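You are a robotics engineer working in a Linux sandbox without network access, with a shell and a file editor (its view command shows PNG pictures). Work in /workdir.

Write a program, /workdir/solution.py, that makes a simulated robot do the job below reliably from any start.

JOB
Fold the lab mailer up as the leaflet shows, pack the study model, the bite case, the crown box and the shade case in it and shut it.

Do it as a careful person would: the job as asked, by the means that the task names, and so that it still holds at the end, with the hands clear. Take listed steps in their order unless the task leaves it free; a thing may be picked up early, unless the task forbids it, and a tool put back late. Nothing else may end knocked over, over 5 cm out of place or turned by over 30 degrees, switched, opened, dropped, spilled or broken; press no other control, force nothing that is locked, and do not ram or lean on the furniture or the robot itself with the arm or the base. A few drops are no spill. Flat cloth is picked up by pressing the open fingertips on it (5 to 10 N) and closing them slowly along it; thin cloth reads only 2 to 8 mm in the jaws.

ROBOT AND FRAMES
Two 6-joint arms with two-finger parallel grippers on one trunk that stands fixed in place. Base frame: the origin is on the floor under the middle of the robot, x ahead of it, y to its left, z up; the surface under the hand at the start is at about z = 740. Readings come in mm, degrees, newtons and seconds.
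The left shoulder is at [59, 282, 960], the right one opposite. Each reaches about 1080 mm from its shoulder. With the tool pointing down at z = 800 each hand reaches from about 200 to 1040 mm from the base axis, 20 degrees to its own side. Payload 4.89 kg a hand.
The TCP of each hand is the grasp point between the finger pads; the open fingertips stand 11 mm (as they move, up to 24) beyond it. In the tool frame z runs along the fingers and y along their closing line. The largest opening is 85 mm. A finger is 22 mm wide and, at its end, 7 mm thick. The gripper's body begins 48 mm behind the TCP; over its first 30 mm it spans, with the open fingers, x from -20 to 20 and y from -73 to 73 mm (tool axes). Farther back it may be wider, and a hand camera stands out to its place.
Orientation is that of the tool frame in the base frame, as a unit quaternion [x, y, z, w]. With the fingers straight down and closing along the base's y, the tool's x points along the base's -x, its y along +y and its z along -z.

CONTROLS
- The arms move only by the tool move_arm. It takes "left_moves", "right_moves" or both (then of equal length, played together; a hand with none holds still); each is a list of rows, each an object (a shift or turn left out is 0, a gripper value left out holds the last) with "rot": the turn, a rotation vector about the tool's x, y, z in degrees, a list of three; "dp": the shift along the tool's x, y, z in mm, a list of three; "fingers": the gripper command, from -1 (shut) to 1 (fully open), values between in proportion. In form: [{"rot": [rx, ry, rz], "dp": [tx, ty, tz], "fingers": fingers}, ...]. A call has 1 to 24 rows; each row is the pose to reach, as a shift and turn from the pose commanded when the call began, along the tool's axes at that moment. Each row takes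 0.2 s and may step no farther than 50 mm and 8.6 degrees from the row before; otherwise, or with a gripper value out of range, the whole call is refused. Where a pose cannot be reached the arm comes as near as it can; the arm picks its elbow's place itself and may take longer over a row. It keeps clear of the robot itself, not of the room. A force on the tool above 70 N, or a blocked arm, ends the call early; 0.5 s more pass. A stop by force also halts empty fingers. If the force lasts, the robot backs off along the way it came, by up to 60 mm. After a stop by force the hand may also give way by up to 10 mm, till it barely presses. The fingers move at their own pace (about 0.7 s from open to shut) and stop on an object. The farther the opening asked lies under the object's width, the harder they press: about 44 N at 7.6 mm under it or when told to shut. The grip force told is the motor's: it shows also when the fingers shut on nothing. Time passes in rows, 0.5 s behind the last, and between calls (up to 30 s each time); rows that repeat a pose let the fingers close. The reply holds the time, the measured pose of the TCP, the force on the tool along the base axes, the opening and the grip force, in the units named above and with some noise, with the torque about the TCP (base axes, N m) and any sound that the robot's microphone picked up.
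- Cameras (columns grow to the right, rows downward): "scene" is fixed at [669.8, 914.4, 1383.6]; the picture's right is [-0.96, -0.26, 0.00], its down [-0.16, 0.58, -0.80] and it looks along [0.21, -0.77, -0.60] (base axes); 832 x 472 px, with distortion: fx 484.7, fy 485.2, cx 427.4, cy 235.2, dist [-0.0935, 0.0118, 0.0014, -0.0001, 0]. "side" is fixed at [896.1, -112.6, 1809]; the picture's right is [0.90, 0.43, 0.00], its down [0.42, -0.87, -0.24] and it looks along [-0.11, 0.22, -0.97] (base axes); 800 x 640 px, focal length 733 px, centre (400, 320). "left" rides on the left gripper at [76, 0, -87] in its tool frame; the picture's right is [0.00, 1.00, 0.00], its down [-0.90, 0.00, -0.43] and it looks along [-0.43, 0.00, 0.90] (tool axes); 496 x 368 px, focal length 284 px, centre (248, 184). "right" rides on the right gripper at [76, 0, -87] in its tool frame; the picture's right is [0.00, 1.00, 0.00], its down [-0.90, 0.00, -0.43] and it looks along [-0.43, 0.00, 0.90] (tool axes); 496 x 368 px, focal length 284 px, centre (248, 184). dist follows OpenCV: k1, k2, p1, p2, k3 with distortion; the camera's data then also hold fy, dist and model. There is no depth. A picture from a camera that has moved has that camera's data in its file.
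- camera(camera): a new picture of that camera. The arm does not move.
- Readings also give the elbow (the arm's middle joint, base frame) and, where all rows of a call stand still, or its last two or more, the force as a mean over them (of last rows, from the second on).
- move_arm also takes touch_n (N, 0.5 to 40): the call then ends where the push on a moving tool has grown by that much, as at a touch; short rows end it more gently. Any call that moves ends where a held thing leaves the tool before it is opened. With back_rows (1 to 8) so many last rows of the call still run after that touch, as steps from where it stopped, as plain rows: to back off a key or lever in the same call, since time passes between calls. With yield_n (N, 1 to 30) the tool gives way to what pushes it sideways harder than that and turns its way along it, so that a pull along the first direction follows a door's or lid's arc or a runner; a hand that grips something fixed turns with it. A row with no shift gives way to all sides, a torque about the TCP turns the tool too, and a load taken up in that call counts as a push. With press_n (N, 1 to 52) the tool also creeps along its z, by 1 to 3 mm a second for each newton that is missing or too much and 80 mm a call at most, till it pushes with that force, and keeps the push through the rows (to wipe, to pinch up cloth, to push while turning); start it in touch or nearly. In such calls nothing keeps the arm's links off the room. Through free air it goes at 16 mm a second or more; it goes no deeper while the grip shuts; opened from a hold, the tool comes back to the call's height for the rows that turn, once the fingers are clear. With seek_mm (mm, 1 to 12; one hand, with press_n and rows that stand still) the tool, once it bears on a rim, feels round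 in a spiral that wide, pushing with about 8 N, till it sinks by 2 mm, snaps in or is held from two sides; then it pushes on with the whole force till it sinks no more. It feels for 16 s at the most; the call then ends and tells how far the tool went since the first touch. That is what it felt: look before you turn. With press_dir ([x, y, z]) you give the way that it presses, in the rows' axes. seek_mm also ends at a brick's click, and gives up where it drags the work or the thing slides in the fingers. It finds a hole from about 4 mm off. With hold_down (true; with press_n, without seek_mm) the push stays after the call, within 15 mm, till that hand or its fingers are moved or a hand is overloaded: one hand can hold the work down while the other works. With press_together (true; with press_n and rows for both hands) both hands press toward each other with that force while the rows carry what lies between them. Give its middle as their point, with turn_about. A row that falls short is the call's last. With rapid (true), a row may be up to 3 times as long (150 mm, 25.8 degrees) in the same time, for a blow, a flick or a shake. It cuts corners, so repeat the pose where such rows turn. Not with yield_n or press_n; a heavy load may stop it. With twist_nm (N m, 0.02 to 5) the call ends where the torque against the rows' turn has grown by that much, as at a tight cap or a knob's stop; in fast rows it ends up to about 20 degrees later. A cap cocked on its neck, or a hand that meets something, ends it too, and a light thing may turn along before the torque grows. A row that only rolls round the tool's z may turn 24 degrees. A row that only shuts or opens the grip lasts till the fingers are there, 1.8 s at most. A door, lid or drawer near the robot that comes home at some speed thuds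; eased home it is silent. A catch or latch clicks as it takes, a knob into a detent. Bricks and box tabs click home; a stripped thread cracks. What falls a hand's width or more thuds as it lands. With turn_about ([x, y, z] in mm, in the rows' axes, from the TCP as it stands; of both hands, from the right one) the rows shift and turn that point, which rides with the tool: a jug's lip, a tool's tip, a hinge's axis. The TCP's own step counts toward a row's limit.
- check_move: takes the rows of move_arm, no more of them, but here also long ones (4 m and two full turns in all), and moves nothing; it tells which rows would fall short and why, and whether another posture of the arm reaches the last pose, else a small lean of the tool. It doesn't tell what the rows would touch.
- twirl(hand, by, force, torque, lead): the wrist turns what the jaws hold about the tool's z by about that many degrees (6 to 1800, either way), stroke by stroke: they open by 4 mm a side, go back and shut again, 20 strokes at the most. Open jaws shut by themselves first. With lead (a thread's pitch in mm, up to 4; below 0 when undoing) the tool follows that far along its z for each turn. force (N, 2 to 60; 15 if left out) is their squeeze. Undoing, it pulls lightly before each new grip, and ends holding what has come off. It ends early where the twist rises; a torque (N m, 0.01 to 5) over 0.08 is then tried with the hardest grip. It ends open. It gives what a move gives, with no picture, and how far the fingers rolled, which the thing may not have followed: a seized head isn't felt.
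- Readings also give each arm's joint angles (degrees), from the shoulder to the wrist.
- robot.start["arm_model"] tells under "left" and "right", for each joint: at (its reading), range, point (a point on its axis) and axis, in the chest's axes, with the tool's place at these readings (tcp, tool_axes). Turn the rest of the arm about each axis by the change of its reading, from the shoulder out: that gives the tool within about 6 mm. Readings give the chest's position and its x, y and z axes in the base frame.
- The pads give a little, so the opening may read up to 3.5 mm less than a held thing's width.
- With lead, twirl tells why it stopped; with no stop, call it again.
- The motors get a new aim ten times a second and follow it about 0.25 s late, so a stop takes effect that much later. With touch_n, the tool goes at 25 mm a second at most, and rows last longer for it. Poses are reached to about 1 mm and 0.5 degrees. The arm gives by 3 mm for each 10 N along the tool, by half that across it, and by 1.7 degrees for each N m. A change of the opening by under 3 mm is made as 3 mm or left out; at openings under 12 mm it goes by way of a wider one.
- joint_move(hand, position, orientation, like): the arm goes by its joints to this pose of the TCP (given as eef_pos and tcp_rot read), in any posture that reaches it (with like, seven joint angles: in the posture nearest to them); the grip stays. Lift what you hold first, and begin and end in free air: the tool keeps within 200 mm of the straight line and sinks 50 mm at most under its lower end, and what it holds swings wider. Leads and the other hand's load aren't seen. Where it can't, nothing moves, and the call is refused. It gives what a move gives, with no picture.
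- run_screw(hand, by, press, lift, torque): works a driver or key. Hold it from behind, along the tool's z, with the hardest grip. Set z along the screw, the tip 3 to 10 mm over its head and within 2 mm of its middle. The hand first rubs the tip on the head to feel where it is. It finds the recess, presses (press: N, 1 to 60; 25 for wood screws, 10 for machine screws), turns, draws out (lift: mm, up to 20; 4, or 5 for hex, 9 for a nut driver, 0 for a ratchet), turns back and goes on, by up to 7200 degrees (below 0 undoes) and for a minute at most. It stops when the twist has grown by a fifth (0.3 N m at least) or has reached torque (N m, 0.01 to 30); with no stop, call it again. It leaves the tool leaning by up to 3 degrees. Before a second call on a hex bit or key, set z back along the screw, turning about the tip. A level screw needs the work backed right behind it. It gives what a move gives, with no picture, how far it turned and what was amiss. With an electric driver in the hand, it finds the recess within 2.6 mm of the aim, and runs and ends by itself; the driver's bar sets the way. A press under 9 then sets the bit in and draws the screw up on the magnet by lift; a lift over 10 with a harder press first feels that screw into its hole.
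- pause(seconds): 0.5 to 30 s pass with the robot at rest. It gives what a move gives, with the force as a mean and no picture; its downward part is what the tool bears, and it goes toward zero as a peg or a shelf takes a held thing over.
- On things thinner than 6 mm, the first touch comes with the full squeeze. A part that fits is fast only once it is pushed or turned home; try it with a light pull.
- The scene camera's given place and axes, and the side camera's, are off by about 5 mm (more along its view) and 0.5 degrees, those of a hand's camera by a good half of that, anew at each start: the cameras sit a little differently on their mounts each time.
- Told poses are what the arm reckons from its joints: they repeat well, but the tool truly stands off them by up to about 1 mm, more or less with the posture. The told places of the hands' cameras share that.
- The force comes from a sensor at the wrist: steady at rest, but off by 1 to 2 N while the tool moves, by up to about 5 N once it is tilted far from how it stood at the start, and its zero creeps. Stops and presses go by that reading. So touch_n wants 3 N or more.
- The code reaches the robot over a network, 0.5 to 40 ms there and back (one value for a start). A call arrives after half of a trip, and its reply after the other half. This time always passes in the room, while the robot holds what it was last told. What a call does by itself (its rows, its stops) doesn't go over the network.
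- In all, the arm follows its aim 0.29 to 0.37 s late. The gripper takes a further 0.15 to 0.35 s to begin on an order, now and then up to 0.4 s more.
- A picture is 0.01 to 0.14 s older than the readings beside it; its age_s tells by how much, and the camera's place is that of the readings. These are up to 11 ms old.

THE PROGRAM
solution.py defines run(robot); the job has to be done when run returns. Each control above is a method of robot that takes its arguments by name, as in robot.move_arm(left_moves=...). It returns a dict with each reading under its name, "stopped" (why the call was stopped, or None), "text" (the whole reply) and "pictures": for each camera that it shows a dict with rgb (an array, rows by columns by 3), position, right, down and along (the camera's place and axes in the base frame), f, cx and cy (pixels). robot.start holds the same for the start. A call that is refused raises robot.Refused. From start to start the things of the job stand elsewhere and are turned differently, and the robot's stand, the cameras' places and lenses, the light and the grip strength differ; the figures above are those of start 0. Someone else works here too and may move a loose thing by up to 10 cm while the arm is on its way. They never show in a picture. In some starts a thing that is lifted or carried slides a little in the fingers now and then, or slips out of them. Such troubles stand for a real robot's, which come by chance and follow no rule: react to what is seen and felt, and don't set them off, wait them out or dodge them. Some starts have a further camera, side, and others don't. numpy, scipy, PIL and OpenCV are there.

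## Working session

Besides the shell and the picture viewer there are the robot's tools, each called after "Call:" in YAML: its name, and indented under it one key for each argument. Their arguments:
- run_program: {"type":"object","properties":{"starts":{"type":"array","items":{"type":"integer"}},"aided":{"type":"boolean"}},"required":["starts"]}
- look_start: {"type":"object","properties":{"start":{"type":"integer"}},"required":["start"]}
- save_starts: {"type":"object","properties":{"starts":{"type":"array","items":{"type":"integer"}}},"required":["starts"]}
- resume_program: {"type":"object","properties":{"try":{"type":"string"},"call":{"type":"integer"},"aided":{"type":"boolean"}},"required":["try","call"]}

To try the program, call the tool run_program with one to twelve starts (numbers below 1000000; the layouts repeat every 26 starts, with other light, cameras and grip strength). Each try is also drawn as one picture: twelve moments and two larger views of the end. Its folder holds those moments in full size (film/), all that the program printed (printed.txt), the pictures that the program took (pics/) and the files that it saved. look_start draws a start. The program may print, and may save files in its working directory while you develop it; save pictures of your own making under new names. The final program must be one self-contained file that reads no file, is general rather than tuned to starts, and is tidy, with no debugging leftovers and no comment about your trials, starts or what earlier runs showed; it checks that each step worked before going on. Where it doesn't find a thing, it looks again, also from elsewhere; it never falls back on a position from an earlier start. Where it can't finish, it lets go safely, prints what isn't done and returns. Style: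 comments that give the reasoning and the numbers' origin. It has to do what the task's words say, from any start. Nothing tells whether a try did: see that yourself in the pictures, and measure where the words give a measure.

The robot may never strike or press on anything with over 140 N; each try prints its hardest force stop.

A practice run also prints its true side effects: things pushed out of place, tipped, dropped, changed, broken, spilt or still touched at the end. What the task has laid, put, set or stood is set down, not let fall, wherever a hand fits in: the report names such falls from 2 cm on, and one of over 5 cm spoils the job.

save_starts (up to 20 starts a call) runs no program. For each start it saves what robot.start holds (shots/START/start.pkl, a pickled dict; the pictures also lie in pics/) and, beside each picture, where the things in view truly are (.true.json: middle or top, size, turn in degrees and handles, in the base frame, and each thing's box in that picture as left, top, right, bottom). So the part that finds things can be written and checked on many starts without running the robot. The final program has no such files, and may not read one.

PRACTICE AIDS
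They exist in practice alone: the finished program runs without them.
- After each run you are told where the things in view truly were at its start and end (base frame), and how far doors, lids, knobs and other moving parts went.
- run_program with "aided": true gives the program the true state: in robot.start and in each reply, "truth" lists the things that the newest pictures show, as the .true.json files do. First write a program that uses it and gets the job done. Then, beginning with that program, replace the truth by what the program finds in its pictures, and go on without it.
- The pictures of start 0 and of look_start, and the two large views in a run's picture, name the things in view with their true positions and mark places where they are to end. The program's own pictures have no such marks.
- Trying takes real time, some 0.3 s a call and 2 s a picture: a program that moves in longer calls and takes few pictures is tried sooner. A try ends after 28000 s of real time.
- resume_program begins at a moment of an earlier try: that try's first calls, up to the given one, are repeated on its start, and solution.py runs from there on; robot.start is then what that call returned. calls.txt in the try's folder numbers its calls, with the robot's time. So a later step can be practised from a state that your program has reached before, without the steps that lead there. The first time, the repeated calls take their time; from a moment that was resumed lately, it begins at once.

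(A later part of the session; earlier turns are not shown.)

View /workdir/v/sim.png

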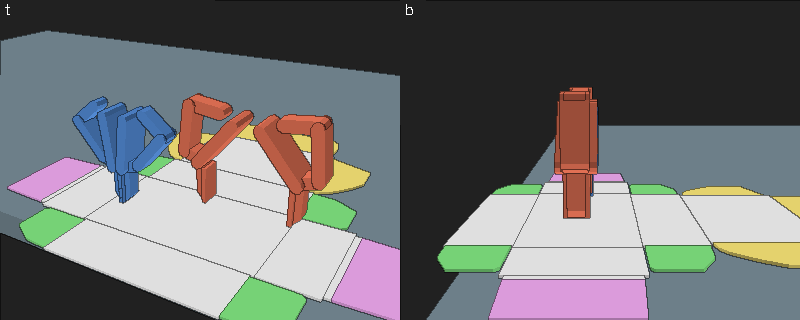

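```bash
cd /workdir && ls && cat mk.sh && cat dev/lib.py && ls dev runs
```

```text
dev
geo0.py
mk.sh
mont.py
pics
runs
shots
solution.py
start0
v
#!/bin/bash
cat dev/lib.py "$@" > solution.py
import numpy as np, cv2, pickle
from scipy.spatial.transform import Rotation as Rot, Slerp
np.set_printoptions(precision=1, suppress=True, linewidth=200)
def unit(v):
    v=np.asarray(v,float); return v/np.linalg.norm(v)
def pose(p,R):
    T=np.eye(4); T[:3,:3]=R; T[:3,3]=p; return T
def rz(a): return Rot.from_euler('z',a,degrees=True).as_matrix()
def rv(ax,a): return Rot.from_rotvec(unit(ax)*np.radians(a)).as_matrix()
def axes(z,x=None,y=None):
    z=unit(z)
    if x is not None:
        x=np.asarray(x,float); x=unit(x-z*(x@z)); y=np.cross(z,x)
    else:
        y=np.asarray(y,float); y=unit(y-z*(y@z)); x=np.cross(y,z)
    return np.stack([x,y,z],1)
def between(A,B,t):
    r=Rot.from_matrix(A[:3,:3].T@B[:3,:3]).as_rotvec()
    return pose(A[:3,3]*(1-t)+B[:3,3]*t,A[:3,:3]@Rot.from_rotvec(r*t).as_matrix())
def gap(A,B):
    return np.linalg.norm(A[:3,3]-B[:3,3]),np.degrees(Rot.from_matrix(A[:3,:3].T@B[:3,:3]).magnitude())
class Rig:
    def __init__(s,robot):
        s.r=robot; s.last=robot.start; s.cmd={h:s.meas(h) for h in('left','right')}; s.n=0; s.truth={}; s.take(robot.start)
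    def meas(s,h): return pose(s.last[h+'_eef_pos'],Rot.from_quat(s.last[h+'_tcp_rot']).as_matrix())
    def F(s,h): return np.array(s.last[h+'_force'])
    def take(s,rep):
        if 'left_eef_pos' in rep: s.last=rep
        t=rep.get('truth')
        if t:
            if isinstance(t,dict): t=t.get('things',t)
            for x in t: s.truth[x['name']]=x
        return rep
    def cam(s,c):
        s.n+=1
        rep=s.r.camera(camera=c); s.take(rep); return rep['pictures'][c]
    def rows(s,h,Ts,fs):
        inv=np.linalg.inv(s.cmd[h]); out=[]
        for T,f in zip(Ts,fs):
            D=inv@T; row={'dp':D[:3,3].tolist(),'rot':Rot.from_matrix(D[:3,:3]).as_rotvec(degrees=True).tolist()}
            if f is not None: row['fingers']=float(f)
            out.append(row)
        return out
    def play(s,paths,fing=None,**kw):
        """paths: {hand:[T,...]} already in row-size steps"""
        fing=fing or {}
        n=max(len(p) for p in paths.values())
        paths={h:list(p)+[p[-1]]*(n-len(p)) for h,p in paths.items()}
        fs={h:(list(fing[h])+[fing[h][-1]]*(n-len(fing[h])) if isinstance(fing.get(h),(list,np.ndarray)) else [fing.get(h)]*n) for h in paths}
        for i in range(0,n,24):
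            a={h+'_moves':s.rows(h,p[i:i+24],fs[h][i:i+24]) for h,p in paths.items()}
            s.n+=1
            rep=s.take(s.r.move_arm(**a,**kw))
            for h,p in paths.items(): s.cmd[h]=p[i:i+24][-1]
            for h in paths:
                d,a=gap(s.cmd[h],s.meas(h))
                if (d>8 or a>3) and not rep['stopped'] and 'press_n' not in kw:
                    print('  SHORT',s.n,h,'%.1f mm %.1f deg'%(d,a),[l for l in rep['text'].split('\n') if ':' not in l[:20]]); s.cmd[h]=s.meas(h)
            if rep['stopped'] or 'press_n' in kw:
                if rep['stopped'] and 'as much as was asked' not in rep['stopped']:
                    print('  STOP',s.n,rep['stopped'])
                    if 'limit' in rep['stopped'] or 'blocked' in rep['stopped']: raise SystemError('force stop')
                for h in paths: s.cmd[h]=s.meas(h)
                if rep['stopped']: break
        return rep
    def line(s,A,B,mm=40,deg=8,n=None):
        d,a=gap(A,B); n=n or max(1,int(np.ceil(max(d/mm,a/deg))))
        return [between(A,B,(i+1)/n) for i in range(n)]
    def go(s,mm=40,deg=8,fing=None,hold=0,kw={},**tg):
        """tg: hand=T or list of T"""
        tg={h:(t if isinstance(t,list) else [t]) for h,t in tg.items()}
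        m=max(len(t) for t in tg.values())
        paths={h:[] for h in tg}; cur={h:s.cmd[h] for h in tg}
        for k in range(m):
            nx={h:t[min(k,len(t)-1)] for h,t in tg.items()}
            n=max(len(s.line(cur[h],nx[h],mm,deg)) for h in tg)
            for h in tg: paths[h]+=s.line(cur[h],nx[h],n=n)
            cur=nx
        for h in tg: paths[h]+=[paths[h][-1]]*hold
        return s.play(paths,fing,**kw)
    def grip(s,**f):
        return s.play({h:[s.cmd[h]] for h in f},f)
    def say(s,tag,*hs):
        for h in hs:
            print(f"[{s.n}] {tag} {h} p",s.meas(h)[:3,3],'err',s.meas(h)[:3,3]-s.cmd[h][:3,3],'%.1f'%gap(s.meas(h),s.cmd[h])[1],'F',s.F(h),'M',s.last[h+'_moment'],'w',s.last[h+'_grip_width'],s.last[h+'_grasp_force'])
    def box(s):
        m=s.truth['lab mailer']; c=m['centre']
        return pose([c[0],c[1],740],rz(m['yaw']))
    def angles(s):
        return {n[11:]:t['now'] for n,t in s.truth.items() if 'now' in t}
CAMR=axes([-0.43,0,0.90],y=[0,1,0])
def look_pose(eye,target,right):
    """tool pose that puts the hand camera at eye, looking at target"""
    Rc=axes(np.array(target,float)-eye,y=right)
    R=Rc@CAMR.T
    return pose(np.array(eye,float)-R@np.array([76,0,-87.]),R)

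def tip(p,R,off=(0,0,24)):
    """tool pose that puts the tool point off at p"""
    return pose(np.array(p,float)-R@np.array(off,float),R)
def shift(T,d):
    T=T.copy(); T[:3,3]+=d; return T
def extra(rep):
    return [l for l in rep['text'].split('\n') if not l.startswith(('left_','right_','chest','time','left joints','right joints'))]
dev:
e1.py
e2.py
e3.py
e4.py
e5.py
e6.py
e7.py
kin.py
lib.py
o2.py
o3.py
ortho.py
replica.py

runs:
003_start3
004_start23
005_start23
006_start23
007_start23
008_start23
009_start23
010_start23
011_start23
012_start23
013_start23
014_start23
```

```bash
cd /workdir && cat dev/replica.py && cat dev/kin.py && cat dev/ortho.py
```

```text
"""Own rough model of the card and the two hands, with the robot's interface."""
import sys; sys.path.insert(0,'/workdir/dev')
from kin import *
import mujoco, json
from collections import defaultdict
TH=1.4
def rect(x0,x1,y0,y1): return [(x0,y0),(x1,y0),(x1,y1),(x0,y1)]
def panels():
    P={'base':(None,(0,0),None,rect(-98.3,98.3,-56.5,56.5),0),
       'front wall':('base',(0,-56.5),(-1,0),rect(-95,95,-117.4,-56.5),190),
       'back wall':('base',(0,56.5),(1,0),rect(-95,95,56.5,117.4),190),
       'lid':('back wall',(0,117.4),(1,0),rect(-87,87,117.4,227),174),
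       'tuck flap':('lid',(0,227),(1,0),[(-82.5,227),(82.5,227),(82.5,262),(79,274),(71,281),(60,283),(-60,283),(-71,281),(-79,274),(-82.5,262)],165)}
    ear=[(95,58.5),(144,58.5),(148.5,62.5),(148.5,99.5),(122.5,114),(95,116)]
    wing=[(87,120),(100,122),(110,128),(120,139),(130,152),(139.5,168),(139.5,204),(87,222)]
    for n,s in(('left',-1),('right',1)):
        m=lambda p,t=1:[(s*x,t*y) for x,y in p]
        P[n+' front ear']=('front wall',(95*s,0),(0,-s),m(ear,-1),57)
        P[n+' back ear']=('back wall',(95*s,0),(0,-s),m(ear),57)
        P[n+' lid wing']=('lid',(87*s,0),(0,-s),m(wing),102)
        P[n+' outer wall']=('base',(98.3*s,0),(0,-s),m(rect(98.3,159.3,-56.5,56.5)),113)
        P[n+' wall top']=(n+' outer wall',(159.3*s,0),(0,-s),m(rect(159.3,166.1,-52.5,52.5)),105)
        P[n+' inner wall']=(n+' wall top',(166.1*s,0),(0,-s),m([(166.1,-52.5),(225.3,-49.5),(225.3,49.5),(166.1,52.5)]),105)
    return P
PAN=panels()
def prism(yz,xr): return [(x,y,z) for y,z in yz for x in xr]
def bar(a,b,r,xr):
    return prism([(p[0]+r*np.cos(t),p[1]+r*np.sin(t)) for p in(a,b) for t in np.arange(8)*np.pi/4],xr)
def build(B,edge,items):
    meshes=[]
    def geom(name,v,o=(0,0,0),extra=''):
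        v=(np.array(v,float)-o)/1000; k=len(meshes)
        meshes.append(f'<mesh name="m{k}" vertex="{" ".join("%.6f"%x for x in v.ravel())}"/>')
        return f'<geom name="{name}" type="mesh" mesh="m{k}" {extra}/>'
    f=lambda v:' '.join('%.6f'%(x/1000) for x in v)
    def body(n):
        par,piv,ax,poly,L=PAN[n]; o=np.array([*piv,0.])
        s=geom(n,[(x,y,z) for x,y in poly for z in(-TH,TH)],o,'density="165" friction="0.45" priority="1"')
        s+=''.join(body(c) for c in PAN if PAN[c][0]==n)
        if par is None:
            q=Rot.from_matrix(B[:3,:3]).as_quat()
            return f'<body name="{n}" pos="{f(B[:3,3]+[0,0,TH])}" quat="{q[3]} {q[0]} {q[1]} {q[2]}"><joint type="free" armature="1e-5"/>{s}</body>'
        return f'<body name="{n}" pos="{f(o-[*PAN[par][1],0])}"><joint name="{n}" axis="{ax[0]} {ax[1]} 0" stiffness="1" damping="{L*3e-5}" armature="3e-5" range="-170 178"/>{s}</body>'
    hands='';eq='';act=''
    for i,h in enumerate(('left','right')):
        ct=f'contype="{2<<i}" conaffinity="{1+(4>>i)}" mass="0.02"'
        s=geom(h+' palm',prism([(18,-48),(-18,-48),(40,-80),(-40,-80),(38,-92),(-38,-92)],(-20,20)),extra=ct)
        s+=f'<geom name="{h} wrist" type="cylinder" size="0.038 0.09" pos="0 0 -0.18" {ct}/><geom name="{h} housing" type="box" size="0.011 0.019 0.02" pos="-0.045 0 -0.094" {ct}/>'
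        s+=f'<geom name="{h} camera" type="box" size="0.014 0.014 0.014" pos="0.081 0 -0.097" euler="0 -25 0" {ct}/><geom name="{h} stalk" type="capsule" size="0.005" fromto="0.035 0 -0.12 0.07 0 -0.103" {ct}/>'
        for sg in(1,-1):
            m=lambda v:[(x,sg*y,z) for x,y,z in v]; n=f'{h} {"+-"[sg<0]}'
            o1=np.array([0,sg*13.2,-77.5]); o2=np.array([0,sg*7.4,-20.3]); o3=np.array([0,sg*30.6,-83.5]); o4=np.array([0,sg*55.5,-63.8])
            J=lambda k:f'<joint name="{n}{k}" axis="{-sg} 0 0" armature="0.002" damping="0.1"/>'
            s+=f'<body pos="{f(o1)}" gravcomp="1">{J("a")}'+geom(n+'link',m(bar((13.2,-77.5),(7.4,-20.3),6,(-17,17))),o1,ct)+f'<body pos="{f(o2-o1)}" gravcomp="1">{J("b")}'
            s+=geom(n+'pad',m(prism([(0,24),(4.4,24),(5,-13),(0,-13)],(-11,11))),o2,ct)+geom(n+'backing',m(prism([(4,23.5),(10,17.5),(12,15.5),(12.5,-17),(4,-17)],(-7.5,7.5))),o2,ct)
            s+=geom(n+'knuckle',m(bar((7.4,-20.3),(25,-26),6,(-10,10))),o2,ct)+'</body></body>'
            s+=f'<body pos="{f(o3)}" gravcomp="1">{J("c")}'+geom(n+'driver',m(bar((30.6,-83.5),(55.5,-63.8),6,(-8,8))),o3,ct)+f'<body pos="{f(o4-o3)}" gravcomp="1">{J("d")}'+geom(n+'coupler',m(bar((55.5,-63.8),(25,-26),6,(-11,11))),o4,ct)+'</body></body>'
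            for k,c in(('a',1),('b',-1),('c',1),('d',0)):
                if n+k!=h+' +a': eq+=f'<joint joint1="{n}{k}" joint2="{h} +a" polycoef="0 {c} 0 0 0" solref="0.003 1" solimp="0.99 0.999 0.001"/>'
        hands+=f'<body name="{h} aim" mocap="true"/><body name="{h}" gravcomp="1"><joint name="{h}" type="free"/><inertial pos="0 0 0" mass="1" diaginertia="0.01 0.01 0.01"/>{s}</body>'
        eq+=f'<weld body1="{h} aim" body2="{h}" solref="-2000 -130" solimp="0.5 0.5 0.001" torquescale="1.5"/>'
        act+=f'<position name="{h}" joint="{h} +a" kp="40" kv="1" forcerange="-2.6 2.6"/>'
    its=''
    for n,(c,sz,yaw) in items.items():
        its+=f'<body name="{n}" pos="{f(c)}" euler="0 0 {yaw}"><freejoint/><geom name="{n}" type="box" size="{f(np.array(sz)/2)}" mass="0.03"/></body>'
    b=body('base')
    return f'''<mujoco><option timestep="0.001" integrator="implicitfast" cone="elliptic" impratio="5"/><default><geom solref="0.003 1" solimp="0.95 0.99 0.001"/></default>
<worldbody><geom name="table" type="box" size="0.4 0.7 0.015" pos="{edge/1000+0.4} 0.25 0.725"/>{b}{its}{hands}</worldbody><asset>{"".join(meshes)}</asset><equality>{eq}</equality><actuator>{act}</actuator></mujoco>'''
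def wq(w):  # link angle for an opening
    a0=np.arctan2(-5.8,57.2); return np.arcsin((w/2-5.8)/57.5)-a0
def segdist(a,b,c,d):
    t=np.linspace(0,1,9)[:,None]; P=a+(b-a)*t; u=d-c
    s=np.clip((P-c)@u/max(u@u,1e-9),0,1)[:,None]; return np.linalg.norm(P-c-s*u,axis=1).min()
def capsules(h,q):
    T,a,p=ARM[h].fk(q); z=T[:3,2]; o=T[:3,3]
    j6=o-242*z; j5=p[4]; j4=p[3]; el=p[2]; n=unit(j4-j5); e5=unit(j5-j6)
    return {'hand':(o-60*z,o-200*z,45),'cam':(T[:3,:3]@[81,0,-97]+o,T[:3,:3]@[40,0,-118]+o,20),'w3':(o-200*z,j6-20*z,45),'w2':(j6,j5+15*e5,45),'w1':(j5,j4+20*n,45),'fore':(j4,el,48),'upper':(el-130*n,p[1],60)}
class Refused(Exception): pass
class Sim:
    Refused=Refused
    def __init__(s,B,edge=590,items={},fat=0.88,start=S):
        s.m=m=mujoco.MjModel.from_xml_string(build(B,edge,items)); s.d=d=mujoco.MjData(m); s.items=items; s.edge=edge
        s.H=[n for n in PAN if n!='base']; s.j=np.array([m.joint(n).id for n in s.H]); s.qa=m.jnt_qposadr[s.j]
        s.My=np.array([PAN[n][4]*1.05e-3 for n in s.H]); s.mx=np.zeros(len(s.H)); s.fat=fat; s.latched=set()
        s.cmd={};s.w={};s.wc={};s.q={};s.log=defaultdict(float); s.frames=[]; s.warn={}; s.n=0
        s.gh=np.array([{'left':0,'right':1}.get(m.body(m.body_rootid[b]).name,-1) for b in m.geom_bodyid]); s.gn=[m.geom(i).name for i in range(m.ngeom)]
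        for h in('left','right'):
            s.q[h]=ARM[h].at.copy(); s.place(h,pose(start[h+'_eef_pos'],Rot.from_quat(start[h+'_tcp_rot']).as_matrix()),85)
        s.crease(); mujoco.mj_forward(m,d); s.start=s.reply(); s.start['arm_model']=S['arm_model']
    def place(s,h,T,w,q=None):
        s.cmd[h]=T; s.w[h]=s.wc[h]=w; s.aim(h,T); a=s.m.joint(h).qposadr[0]; i=int(h=='right')
        s.d.qpos[a:a+3]=s.d.mocap_pos[i]; s.d.qpos[a+3:a+7]=s.d.mocap_quat[i]
        for sg in'+-':
            for k,c in(('a',1),('b',-1),('c',1)): s.d.joint(f'{h} {sg}{k}').qpos=c*wq(w)
        s.d.ctrl[i]=wq(w); s.q[h]=ARM[h].ik(T,s.q[h] if q is None else q)[0]
    def preset(s,**ang):
        for n,(now,mx) in ang.items():
            for i,k in enumerate(s.H):
                if n.replace('_',' ') in k and (n!='lid' or k=='lid'): s.d.qpos[s.qa[i]]=s.m.qpos_spring[s.qa[i]]=np.radians(now); s.mx[i]=mx
        s.crease(); s.wait(0.5); s.start=dict(s.start,**s.reply())
    def aim(s,h,T):
        i=int(h=='right'); s.d.mocap_pos[i]=T[:3,3]/1000; mujoco.mju_mat2Quat(s.d.mocap_quat[i],T[:3,:3].ravel().copy())
    def crease(s):
        th=s.d.qpos[s.qa]; s.mx=np.maximum(s.mx,np.degrees(np.abs(th)))
        D=np.radians(np.clip(4.7+0.44*s.mx,12,68)*np.interp(s.mx,[60,120],[1,s.fat]))
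        s.m.qpos_spring[s.qa]=np.clip(s.m.qpos_spring[s.qa],th-D,th+D); s.m.jnt_stiffness[s.j]=s.My*np.interp(s.mx,[25,55],[1.5,1])/D
        for n in('left','right'):
            k=[s.H.index(n+x) for x in(' outer wall',' wall top',' inner wall')]
            if n not in s.latched and th[k].sum()>4.4:
                p=s.local(n+' inner wall',(225.3*(1 if n=='right' else -1),0,0))
                if abs(p[0])>89.5 and p[2]<4.5: s.latched.add(n); print('   (latched',n,p,')')
            if n in s.latched: s.m.qpos_spring[s.qa[k]]=np.pi/2; s.m.jnt_stiffness[s.j[k]]=8
    def frame(s,n): b=s.d.body(n); return pose(b.xpos*1000,b.xmat.reshape(3,3))
    def local(s,n,p): return (np.linalg.inv(s.frame('base'))@s.frame(n)@np.r_[np.array(p)-[*PAN[n][1],0],1])[:3]
    def forces(s):
        F=np.zeros((2,3)); f=np.zeros(6)
        for i in range(s.d.ncon):
            c=s.d.contact[i]; a,b=s.gh[c.geom1],s.gh[c.geom2]
            if a<0 and b<0: continue
            mujoco.mj_contactForce(s.m,s.d,i,f); w=c.frame.reshape(3,3).T@f[:3]
            if a>=0: F[a]-=w
            if b>=0: F[b]+=w
            g=(c.geom1,c.geom2) if a>=0 else (c.geom2,c.geom1); k=s.gn[g[0]]+' > '+s.gn[g[1]]; s.log[k]=max(s.log[k],f[0])
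        return {'left':F[0],'right':F[1]}
    def tick(s):
        for i,h in enumerate(s.cmd):
            s.w[h]+=np.clip(s.wc[h]-s.w[h],-1.2,1.2); s.d.ctrl[i]=wq(s.w[h])
        mujoco.mj_step(s.m,s.d,10); s.crease()
    def wait(s,t):
        for _ in range(int(t*100)): s.tick()
    def note(s,k,v,lim):
        if v<lim: s.warn[k]=min(s.warn.get(k,1e9),v)
    def reach(s,h,T):
        q,g=ARM[h].ik(T,s.q[h],20); s.q[h]=q
        if g[0]>1 or g[1]>.5: s.note(h+' UNREACHABLE',-max(g),0)
        r=ARM[h].rng
        for i in range(6): s.note(f'{h} joint{i+1} margin',min(q[i]-r[i,0],r[i,1]-q[i]),12 if i==2 else 5)
        s.note(h+' wrist singular',min(abs(q[4]),180-abs(q[4])),12)
    def clear(s):
        C={h:capsules(h,s.q[h]) for h in s.q}
        for k,(a,b,r) in C['left'].items():
            for l,(c,d,t) in C['right'].items(): s.note(f'L {k}/R {l}',segdist(a,b,c,d)-r-t,12)
        for h in C:
            for k,(a,b,r) in C[h].items():
                if k!='hand': s.note(f'{h} {k}/table',min(np.hypot(max(0,p[2]-740),max(0,s.edge-p[0])) for p in(a,b))-r,12)
            for k in('hand','cam'): s.note(f'{h} {k}/own forearm',segdist(*C[h][k][:2],*C[h]['fore'][:2])-C[h][k][2]-48,8)
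    def move_arm(s,left_moves=None,right_moves=None,touch_n=None,press_n=None,press_dir=None,hold_down=False,**kw):
        mv={h:r for h,r in(('left',left_moves),('right',right_moves)) if r}; s.n+=1
        c0={h:s.cmd[h].copy() for h in mv}; n=len(next(iter(mv.values()))); assert n<=24; F0=s.forces(); stop=None
        off={h:np.zeros(3) for h in mv}; prev=dict(c0)
        for i in range(n+(30 if press_n else 0)):
            tg={}
            for h,rows in mv.items():
                r=rows[min(i,n-1)]; tg[h]=c0[h]@pose(r.get('dp',[0,0,0]),Rot.from_rotvec(r.get('rot',[0,0,0]),degrees=True).as_matrix())
                g=gap(tg[h],prev[h])
                if g[0]>50 or g[1]>8.6: raise Refused(str(g))
                if 'fingers' in r: s.wc[h]=(r['fingers']+1)*42.5-(3 if r['fingers']==-1 else 0)
                s.reach(h,tg[h])
            s.clear()
            k=20 if not touch_n else max(20,int(max(gap(tg[h],prev[h])[0] for h in mv)*4))
            dr={h:Rot.from_matrix(prev[h][:3,:3].T@tg[h][:3,:3]).as_rotvec() for h in mv}
            for j in range(k):
                t=(j+1)/k
                for h in mv:
                    s.cmd[h]=pose(prev[h][:3,3]*(1-t)+tg[h][:3,3]*t+off[h],prev[h][:3,:3]@cv2.Rodrigues(dr[h]*t)[0]); s.aim(h,s.cmd[h])
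                s.tick()
                if j%4==3 or touch_n or press_n:
                    F=s.forces()
                    if press_n:
                        for h in mv:
                            u=c0[h][:3,:3]@unit(press_dir or [0,0,1]); off[h]+=u*np.clip(2*(press_n+F[h]@u),-16,16)*.01
                    if touch_n and any(np.linalg.norm(F[h]-F0[h])>touch_n for h in mv): stop='the force on the tool changed by as much as was asked'; break
                    if any(np.linalg.norm(F[h])>70 for h in F): stop='the force on the tool passed its limit'; break
            prev=tg
            if stop or (press_n and i>=n-1 and all(abs(press_n+F[h]@(c0[h][:3,:3]@unit(press_dir or [0,0,1])))<1 for h in mv)): break
        while any(abs(s.w[h]-s.wc[h])>.1 for h in s.w): s.tick()
        s.wait(0.3); return s.reply(stop)
    def pause(s,seconds): s.wait(min(seconds,1)); return s.reply()
    def camera(s,camera): s.n+=1; r=s.reply(); r['pictures']={camera:None}; return r
    def reply(s,stop=None):
        r={'stopped':stop,'text':'','time':s.d.time,'pictures':{},'chest position':S['chest position'],'chest axes':S['chest axes']}; F=s.forces()
        for h in s.cmd:
            T=s.frame(h); r[h+'_eef_pos']=T[:3,3].tolist(); r[h+'_tcp_rot']=Rot.from_matrix(T[:3,:3]).as_quat().tolist(); r[h+'_force']=F[h].tolist(); r[h+'_moment']=[0,0,0]
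            r[h+'_grip_width']=round(2*(57.5*np.sin(s.d.joint(h+' +a').qpos[0]+np.arctan2(-5.8,57.2))+5.8),1); r[h+'_grasp_force']=round(abs(s.d.actuator_force[int(h=='right')])/.06,1)
            r[h+'_joint angles']=np.insert(s.q[h],2,0).tolist()
        T=s.frame('base')
        r['truth']=[{'name':'lab mailer','centre':T[:3,3].round(1).tolist(),'yaw':round(np.degrees(np.arctan2(T[1,0],T[0,0])),1),'tilt':round(np.degrees(np.arccos(min(1,T[2,2]))),1)}]+[{'name':'lab mailer '+n,'now':round(float(np.degrees(s.d.qpos[a])),1)} for n,a in zip(s.H,s.qa)]
        for n,(c,sz,y) in s.items.items():
            T=s.frame(n); r['truth'].append({'name':n,'centre':T[:3,3].tolist(),'size':sz,'yaw':np.degrees(np.arctan2(T[1,0],T[0,0]))})
        return r
    def report(s,tag,view=None):
        T=s.frame('base'); ab=lambda n:''.join(w[0] for w in n.split()).upper() if ' ' in n else n
        print(f'== {tag} t={s.d.time:.0f}',T[:3,3],'yaw %.1f'%np.degrees(np.arctan2(T[1,0],T[0,0])),' '.join(f'{ab(n)}={np.degrees(s.d.qpos[a]):.0f}/{x:.0f}' for n,a,x in zip(s.H,s.qa,s.mx) if x>3))
        L=defaultdict(float)
        for k,v in s.log.items(): k=k.replace('+','').replace('-','').replace('left','L').replace('right','R'); L[k]=max(L[k],v)
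        if L: print('     touch:',', '.join(f'{k} {v:.0f}' for k,v in L.items() if v>.15))
        if s.warn: print('     WARN:',', '.join(f'{k} {v:.0f}' for k,v in s.warn.items()))
        s.log.clear(); s.warn={}
        if view is not None: s.shot(tag,*view)
    def shot(s,tag,az=-60,el=25,dist=520,at=(0,20,60),W=400,H=320):
        Bx=s.frame('base'); yaw=np.degrees(np.arctan2(Bx[1,0],Bx[0,0])); c=Bx[:3,3]+rz(yaw)@at
        u=rz(yaw+az)@[np.cos(np.radians(el)),0,np.sin(np.radians(el))]; eye=c+dist*u
        R=axes(-u,y=[0,0,-1]); X,Y=np.meshgrid(np.arange(W)-W/2,np.arange(H)-H/2)
        V=np.stack([X,Y,0*X+1.25*W],-1).reshape(-1,3); V=(V/np.linalg.norm(V,axis=1)[:,None])@R.T
        gid=np.zeros(W*H,np.int32); D=np.zeros(W*H); N=np.zeros(W*H*3)
        mujoco.mj_multiRay(s.m,s.d,eye/1000,V.ravel(),None,1,-1,gid,D,N,W*H,5)
        col=np.array([(230,150,90) if g==0 else (90,120,240) if g==1 else (150,140,120) if n=='table' else (130,230,130) if 'ear' in n else (120,230,250) if 'wing' in n or 'tuck' in n else (240,170,240) if 'inner' in n or n in s.items else (245,245,245) for g,n in zip(s.gh,s.gn)]+[(60,60,60)])
        im=(col[gid]*(0.55+0.45*np.abs(N.reshape(-1,3)@unit([-.5,.3,.8])))[:,None]).reshape(H,W,3).astype('u1'); G=gid.reshape(H,W)
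        im[(G!=np.roll(G,1,0))|(G!=np.roll(G,1,1))]//=2
        cv2.putText(im,tag,(4,14),0,.5,(255,255,255),1); s.frames.append(im)
    def film(s,cols=4,out='/workdir/v/sim.png'):
        f=list(s.frames)
        while len(f)%cols: f.append(f[0]*0)
        if f: cv2.imwrite(out,np.vstack([np.hstack(f[i:i+cols]) for i in range(0,len(f),cols)]))
if __name__=='__main__':
    import time
    s=Sim(pose([664,16,740],rz(-90)),575); g=Rig(s); t=time.time()
    R=axes([0,0,-1],x=[-1,0,0])
    g.go(left=tip([664,100,760],R),right=tip([664,-50,760],R),fing={'left':-1}); g.play({'left':[g.cmd['left']]*3},press_n=20); g.say('','left','right')
    print(s.d.time,time.time()-t); s.report('t',(-60,25)); s.shot('b',0,10); s.film(2); print(time.time()-t)
import sys; sys.path.insert(0,'/workdir/dev')
from lib import *
S=pickle.load(open('/workdir/shots/0/start.pkl','rb'))
class Arm:
    def __init__(s,h,st=S):
        m=st['arm_model'][h]; k=[0,1,3,4,5,6]
        s.at=np.array(m['at'])[k]; s.ax=np.array([unit(m['axis'][i]) for i in k]); s.pt=np.array(m['point'])[k]+np.array(st['chest position'])
        s.rng=np.array(m['range'])[k]; s.T0=pose(np.array(m['tcp'])+st['chest position'],Rot.from_matrix(np.array(m['tool_axes']).T).as_matrix())
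    def fk(s,q):
        R=np.eye(3); t=np.zeros(3); axs=[];pts=[]
        Rs=Rot.from_rotvec(s.ax*np.radians(q-s.at)[:,None]).as_matrix()
        for i in range(6):
            axs.append(R@s.ax[i]); pts.append(R@s.pt[i]+t)
            t=t+R@(s.pt[i]-Rs[i]@s.pt[i]); R=R@Rs[i]
        return pose(t,R)@s.T0,np.array(axs),np.array(pts)
    def ik(s,T,q=None,it=60):
        q=np.array(s.at if q is None else q,float)
        for i in range(it):
            C,a,p=s.fk(q)
            e=np.r_[(T[:3,3]-C[:3,3])/300,Rot.from_matrix(T[:3,:3]@C[:3,:3].T).as_rotvec()]
            if np.abs(e).max()<3e-4: break
            J=np.vstack([np.cross(a,C[:3,3]-p).T/300,a.T])
            d=np.linalg.solve(J.T@J+1e-3*np.eye(6),J.T@e); d*=min(1,0.3/np.abs(d).max())
            q=np.clip(q+np.degrees(d),s.rng[:,0],s.rng[:,1])
        return q,gap(s.fk(q)[0],T)
ARM={h:Arm(h) for h in('left','right')}
if __name__=='__main__':
    print(ARM['left'].fk(np.array([3.8, 38.5, 72.6, 152.4, 88.8, 1.2]))[0], Rot.from_quat([0.026, 0.935, -0.026, 0.352]).as_matrix())
    for y in (0,100,200,300,400):
        for x in (600,700,800,900):
            o=[]
            for tilt in(0,20,40,60):
                z=rv([1,0,0],tilt)@[0,0,-1]
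                q,g=ARM['right'].ik(pose([x,y,760],axes(z,x=[-1,0,0])))
                o.append('%3.0f'%q[2] if g[0]<1 else '  -')
            print(x,y,o)
import sys; sys.path.insert(0,'/workdir/dev')
from lib import *
import json
def project(c,P):
    d=np.asarray(P,float)-c['position']; z=d@c['along']; x=d@c['right']/z; y=d@c['down']/z
    if 'dist' in c:
        k1,k2,p1,p2,k3=c['dist']; r=np.minimum(x*x+y*y,3); k=1+k1*r+k2*r*r+k3*r**3
        x,y=x*k+2*p1*x*y+p2*(r+2*x*x),y*k+p1*(r+2*y*y)+2*p2*x*y
    return np.stack([c['f']*x+c['cx'],c.get('fy',c['f'])*y+c['cy']],-1)
def load(png):
    c={k:(np.array(v) if isinstance(v,list) else v) for k,v in json.load(open(png[:-4]+'.json')).items()}
    c['rgb']=cv2.imread(png)[:,:,::-1].copy(); return c
def ortho(c,B,xr,yr,z,res):
    X,Y=np.meshgrid(np.arange(xr[0],xr[1],res),np.arange(yr[1],yr[0],-res))
    P=np.stack([X,Y,0*X+z],-1)@B[:3,:3].T+B[:3,3]
    uv=project(c,P).astype('f4')-0.5
    return cv2.remap(c['rgb'],uv[...,0],uv[...,1],cv2.INTER_CUBIC)
if __name__=='__main__':
    ims=[]
    for i in range(26):
        s=pickle.load(open(f'shots/{i}/start.pkl','rb'))
        B=pose([0,0,740],rz(-90))
        im=ortho(s['pictures']['side'],B,(-700,500),(450,1350),0,3).copy()
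        for x in range(500,1400,100): cv2.line(im,(0,int((1350-x)/3)),(8,int((1350-x)/3)),(255,0,0),1)
        cv2.line(im,(0,250),(400,250),(255,0,0),1);cv2.line(im,(233,0),(233,300),(255,0,0),1)
        cv2.putText(im,str(i),(10,20),0,0.7,(255,0,0),2)
        ims.append(im[:,:,::-1])
    ims+=[ims[0]*0]*4
    cv2.imwrite('v/a.png',np.vstack([np.hstack(ims[k:k+5]) for k in range(0,30,5)]))
```

View /workdir/start0/pics/000_scene.png

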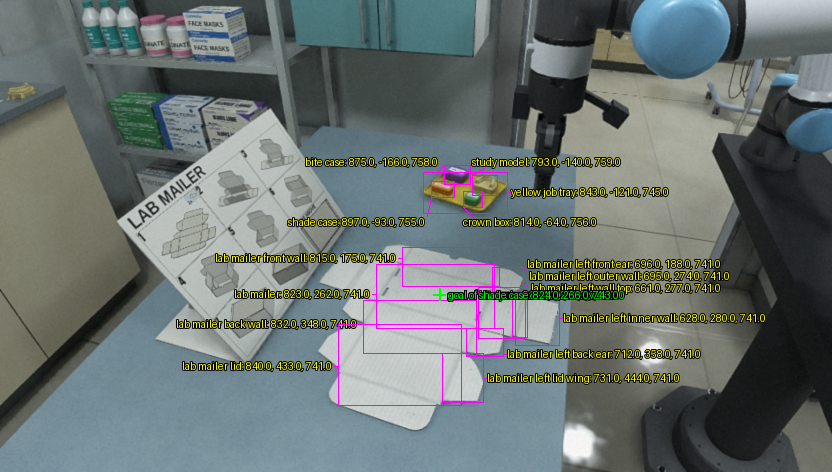

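View /workdir/start0/pics/000_side.png

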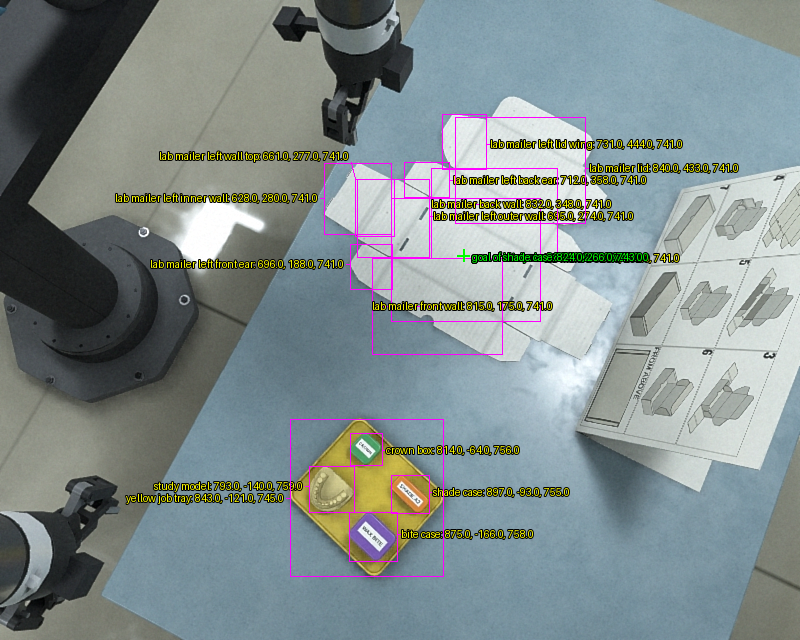

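```bash
cd /workdir && cat dev/e6.py dev/e7.py; ls v; nproc; free -g; python -c "import mujoco; print(mujoco.__version__)"
```

```text
def run(robot):
    g=Rig(robot)
    B=pose([664,16,740],rz(-90))
    def W(x,y,z): return (B@[x,y,z,1])[:3]
    def D(x,y,z): return B[:3,:3]@[x,y,z]
    def rep(t): print(t,g.angles().get('front wall'),g.truth['lab mailer']['centre'],g.truth['lab mailer']['tilt'],B[:3,:3].T@(g.F('left')))
    RR=axes(D(-0.6,-0.55,-1),x=D(0.3,1,0))
    def Rp(a):
        p=np.radians(np.interp(a,[60,170],[30,55])); return axes(D(0.0,np.cos(p),-np.sin(p)),x=D(-1,0,0))
    sg=np.sign(Rp(0)[2,1])
    def face(a,r=45,o=0):
        a=np.radians(a); return W(-15,-56.5-r*np.cos(a)-(1.5+o)*np.sin(a),1.5+r*np.sin(a)-(1.5+o)*np.cos(a))
    def on(a):
        if a>=30: return tip(face(a,46),Rp(a),(0,4.4*sg*np.interp(a,[120,150],[1,-1]),24))
        return tip(face(a,61),Rp(a),(0,(4.4+3*min(1,(30-a)/10))*sg,11))
    dn=(RR.T@[0,0,-1]).tolist()
    g.go(left=shift(on(-10),D(0,-40,60)),right=tip(W(10,28,50),RR))
    g.go(left=shift(on(-10),D(0,-40,0)),right=tip(W(10,28,11),RR)); g.say('','left','right')
    r=g.play({'right':[g.cmd['right']]*6},press_n=35,hold_down=True,press_dir=dn); g.say('hold','right')
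    prev=-10
    for A,b in ((90,35),(120,55),(145,65),(160,70),(175,70)):
        g.go(left=[on(a) for a in np.arange(prev,A+1,5)],hold=3); rep('at %d'%A)
        prev=b
        g.go(left=[on(a) for a in np.r_[np.arange(A,prev,-8),prev]],hold=3); rep('  back')
    r=robot.pause(seconds=10); g.take(r); rep('10 s')
    g.go(left=shift(g.cmd['left'],D(0,-60,100)),right=shift(g.cmd['right'],[0,0,150]))
    R0=axes([0,0,-1],x=[0,-1,0])
    g.go(left=pose([600,200,930],R0),right=look_pose([600,-110,1010],[600,200,1010],[1,0,0])); g.say('','left','right'); g.cam('right')
    g.grip(left=1); g.cam('right')
    g.go(left=pose([600,200,930],rz(-90)@R0)); g.say('','left','right'); g.cam('right')
def run(robot):
    g=Rig(robot)
    B=pose([664,16,740],rz(-90))
    def W(x,y,z): return (B@[x,y,z,1])[:3]
    def D(x,y,z): return B[:3,:3]@[x,y,z]
    def rep(t): print(t,g.angles().get('front wall'),g.truth['lab mailer']['centre'],g.truth['lab mailer']['tilt'],B[:3,:3].T@(g.F('left')))
    RR=axes(D(-0.6,-0.55,-1),x=D(0.3,1,0))
    def Rp(a):
        p=np.radians(np.interp(a,[60,170],[30,55])); return axes(D(0.0,np.cos(p),-np.sin(p)),x=D(-1,0,0))
    sg=np.sign(Rp(0)[2,1])
    def face(a,r=45,o=0):
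        a=np.radians(a); return W(-15,-56.5-r*np.cos(a)-(1.5+o)*np.sin(a),1.5+r*np.sin(a)-(1.5+o)*np.cos(a))
    def on(a):
        if a>=30: return tip(face(a,46),Rp(a),(0,4.4*sg*np.interp(a,[120,150],[1,-1]),24))
        return tip(face(a,61),Rp(a),(0,(4.4+3*min(1,(30-a)/10))*sg,11))
    dn=(RR.T@[0,0,-1]).tolist()
    g.go(left=shift(on(-10),D(0,-40,60)),right=tip(W(10,28,50),RR))
    g.go(left=shift(on(-10),D(0,-40,0)),right=tip(W(10,28,11),RR)); g.say('','left','right')
    r=g.play({'right':[g.cmd['right']]*6},press_n=35,hold_down=True,press_dir=dn); g.say('hold','right')
    def cyc(a0,A,b,wait,tag):
        g.go(left=[on(a) for a in np.r_[np.arange(a0,A,8),A]],hold=2); rep(tag+' at')
        if wait: g.take(robot.pause(seconds=wait)); rep('   held')
        g.go(left=[on(a) for a in np.r_[np.arange(A,b,-12),b]],hold=1); rep('   back')
    cyc(-10,125,55,0,'1'); cyc(55,125,55,0,'2'); cyc(55,125,55,0,'3'); cyc(55,125,55,10,'10s'); cyc(55,125,55,30,'30s')
    g.take(robot.pause(seconds=8)); rep('rest')
    cyc(55,135,60,0,'135'); print(g.angles())
    cyc(60,143,60,0,'143'); print(g.angles())
a.png
b.png
scenes.png
sim.png
2
               total        used        free      shared  buff/cache   available
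Mem:               3           0           3           0           0           3
Swap:              0           0           0
3.10.0
```

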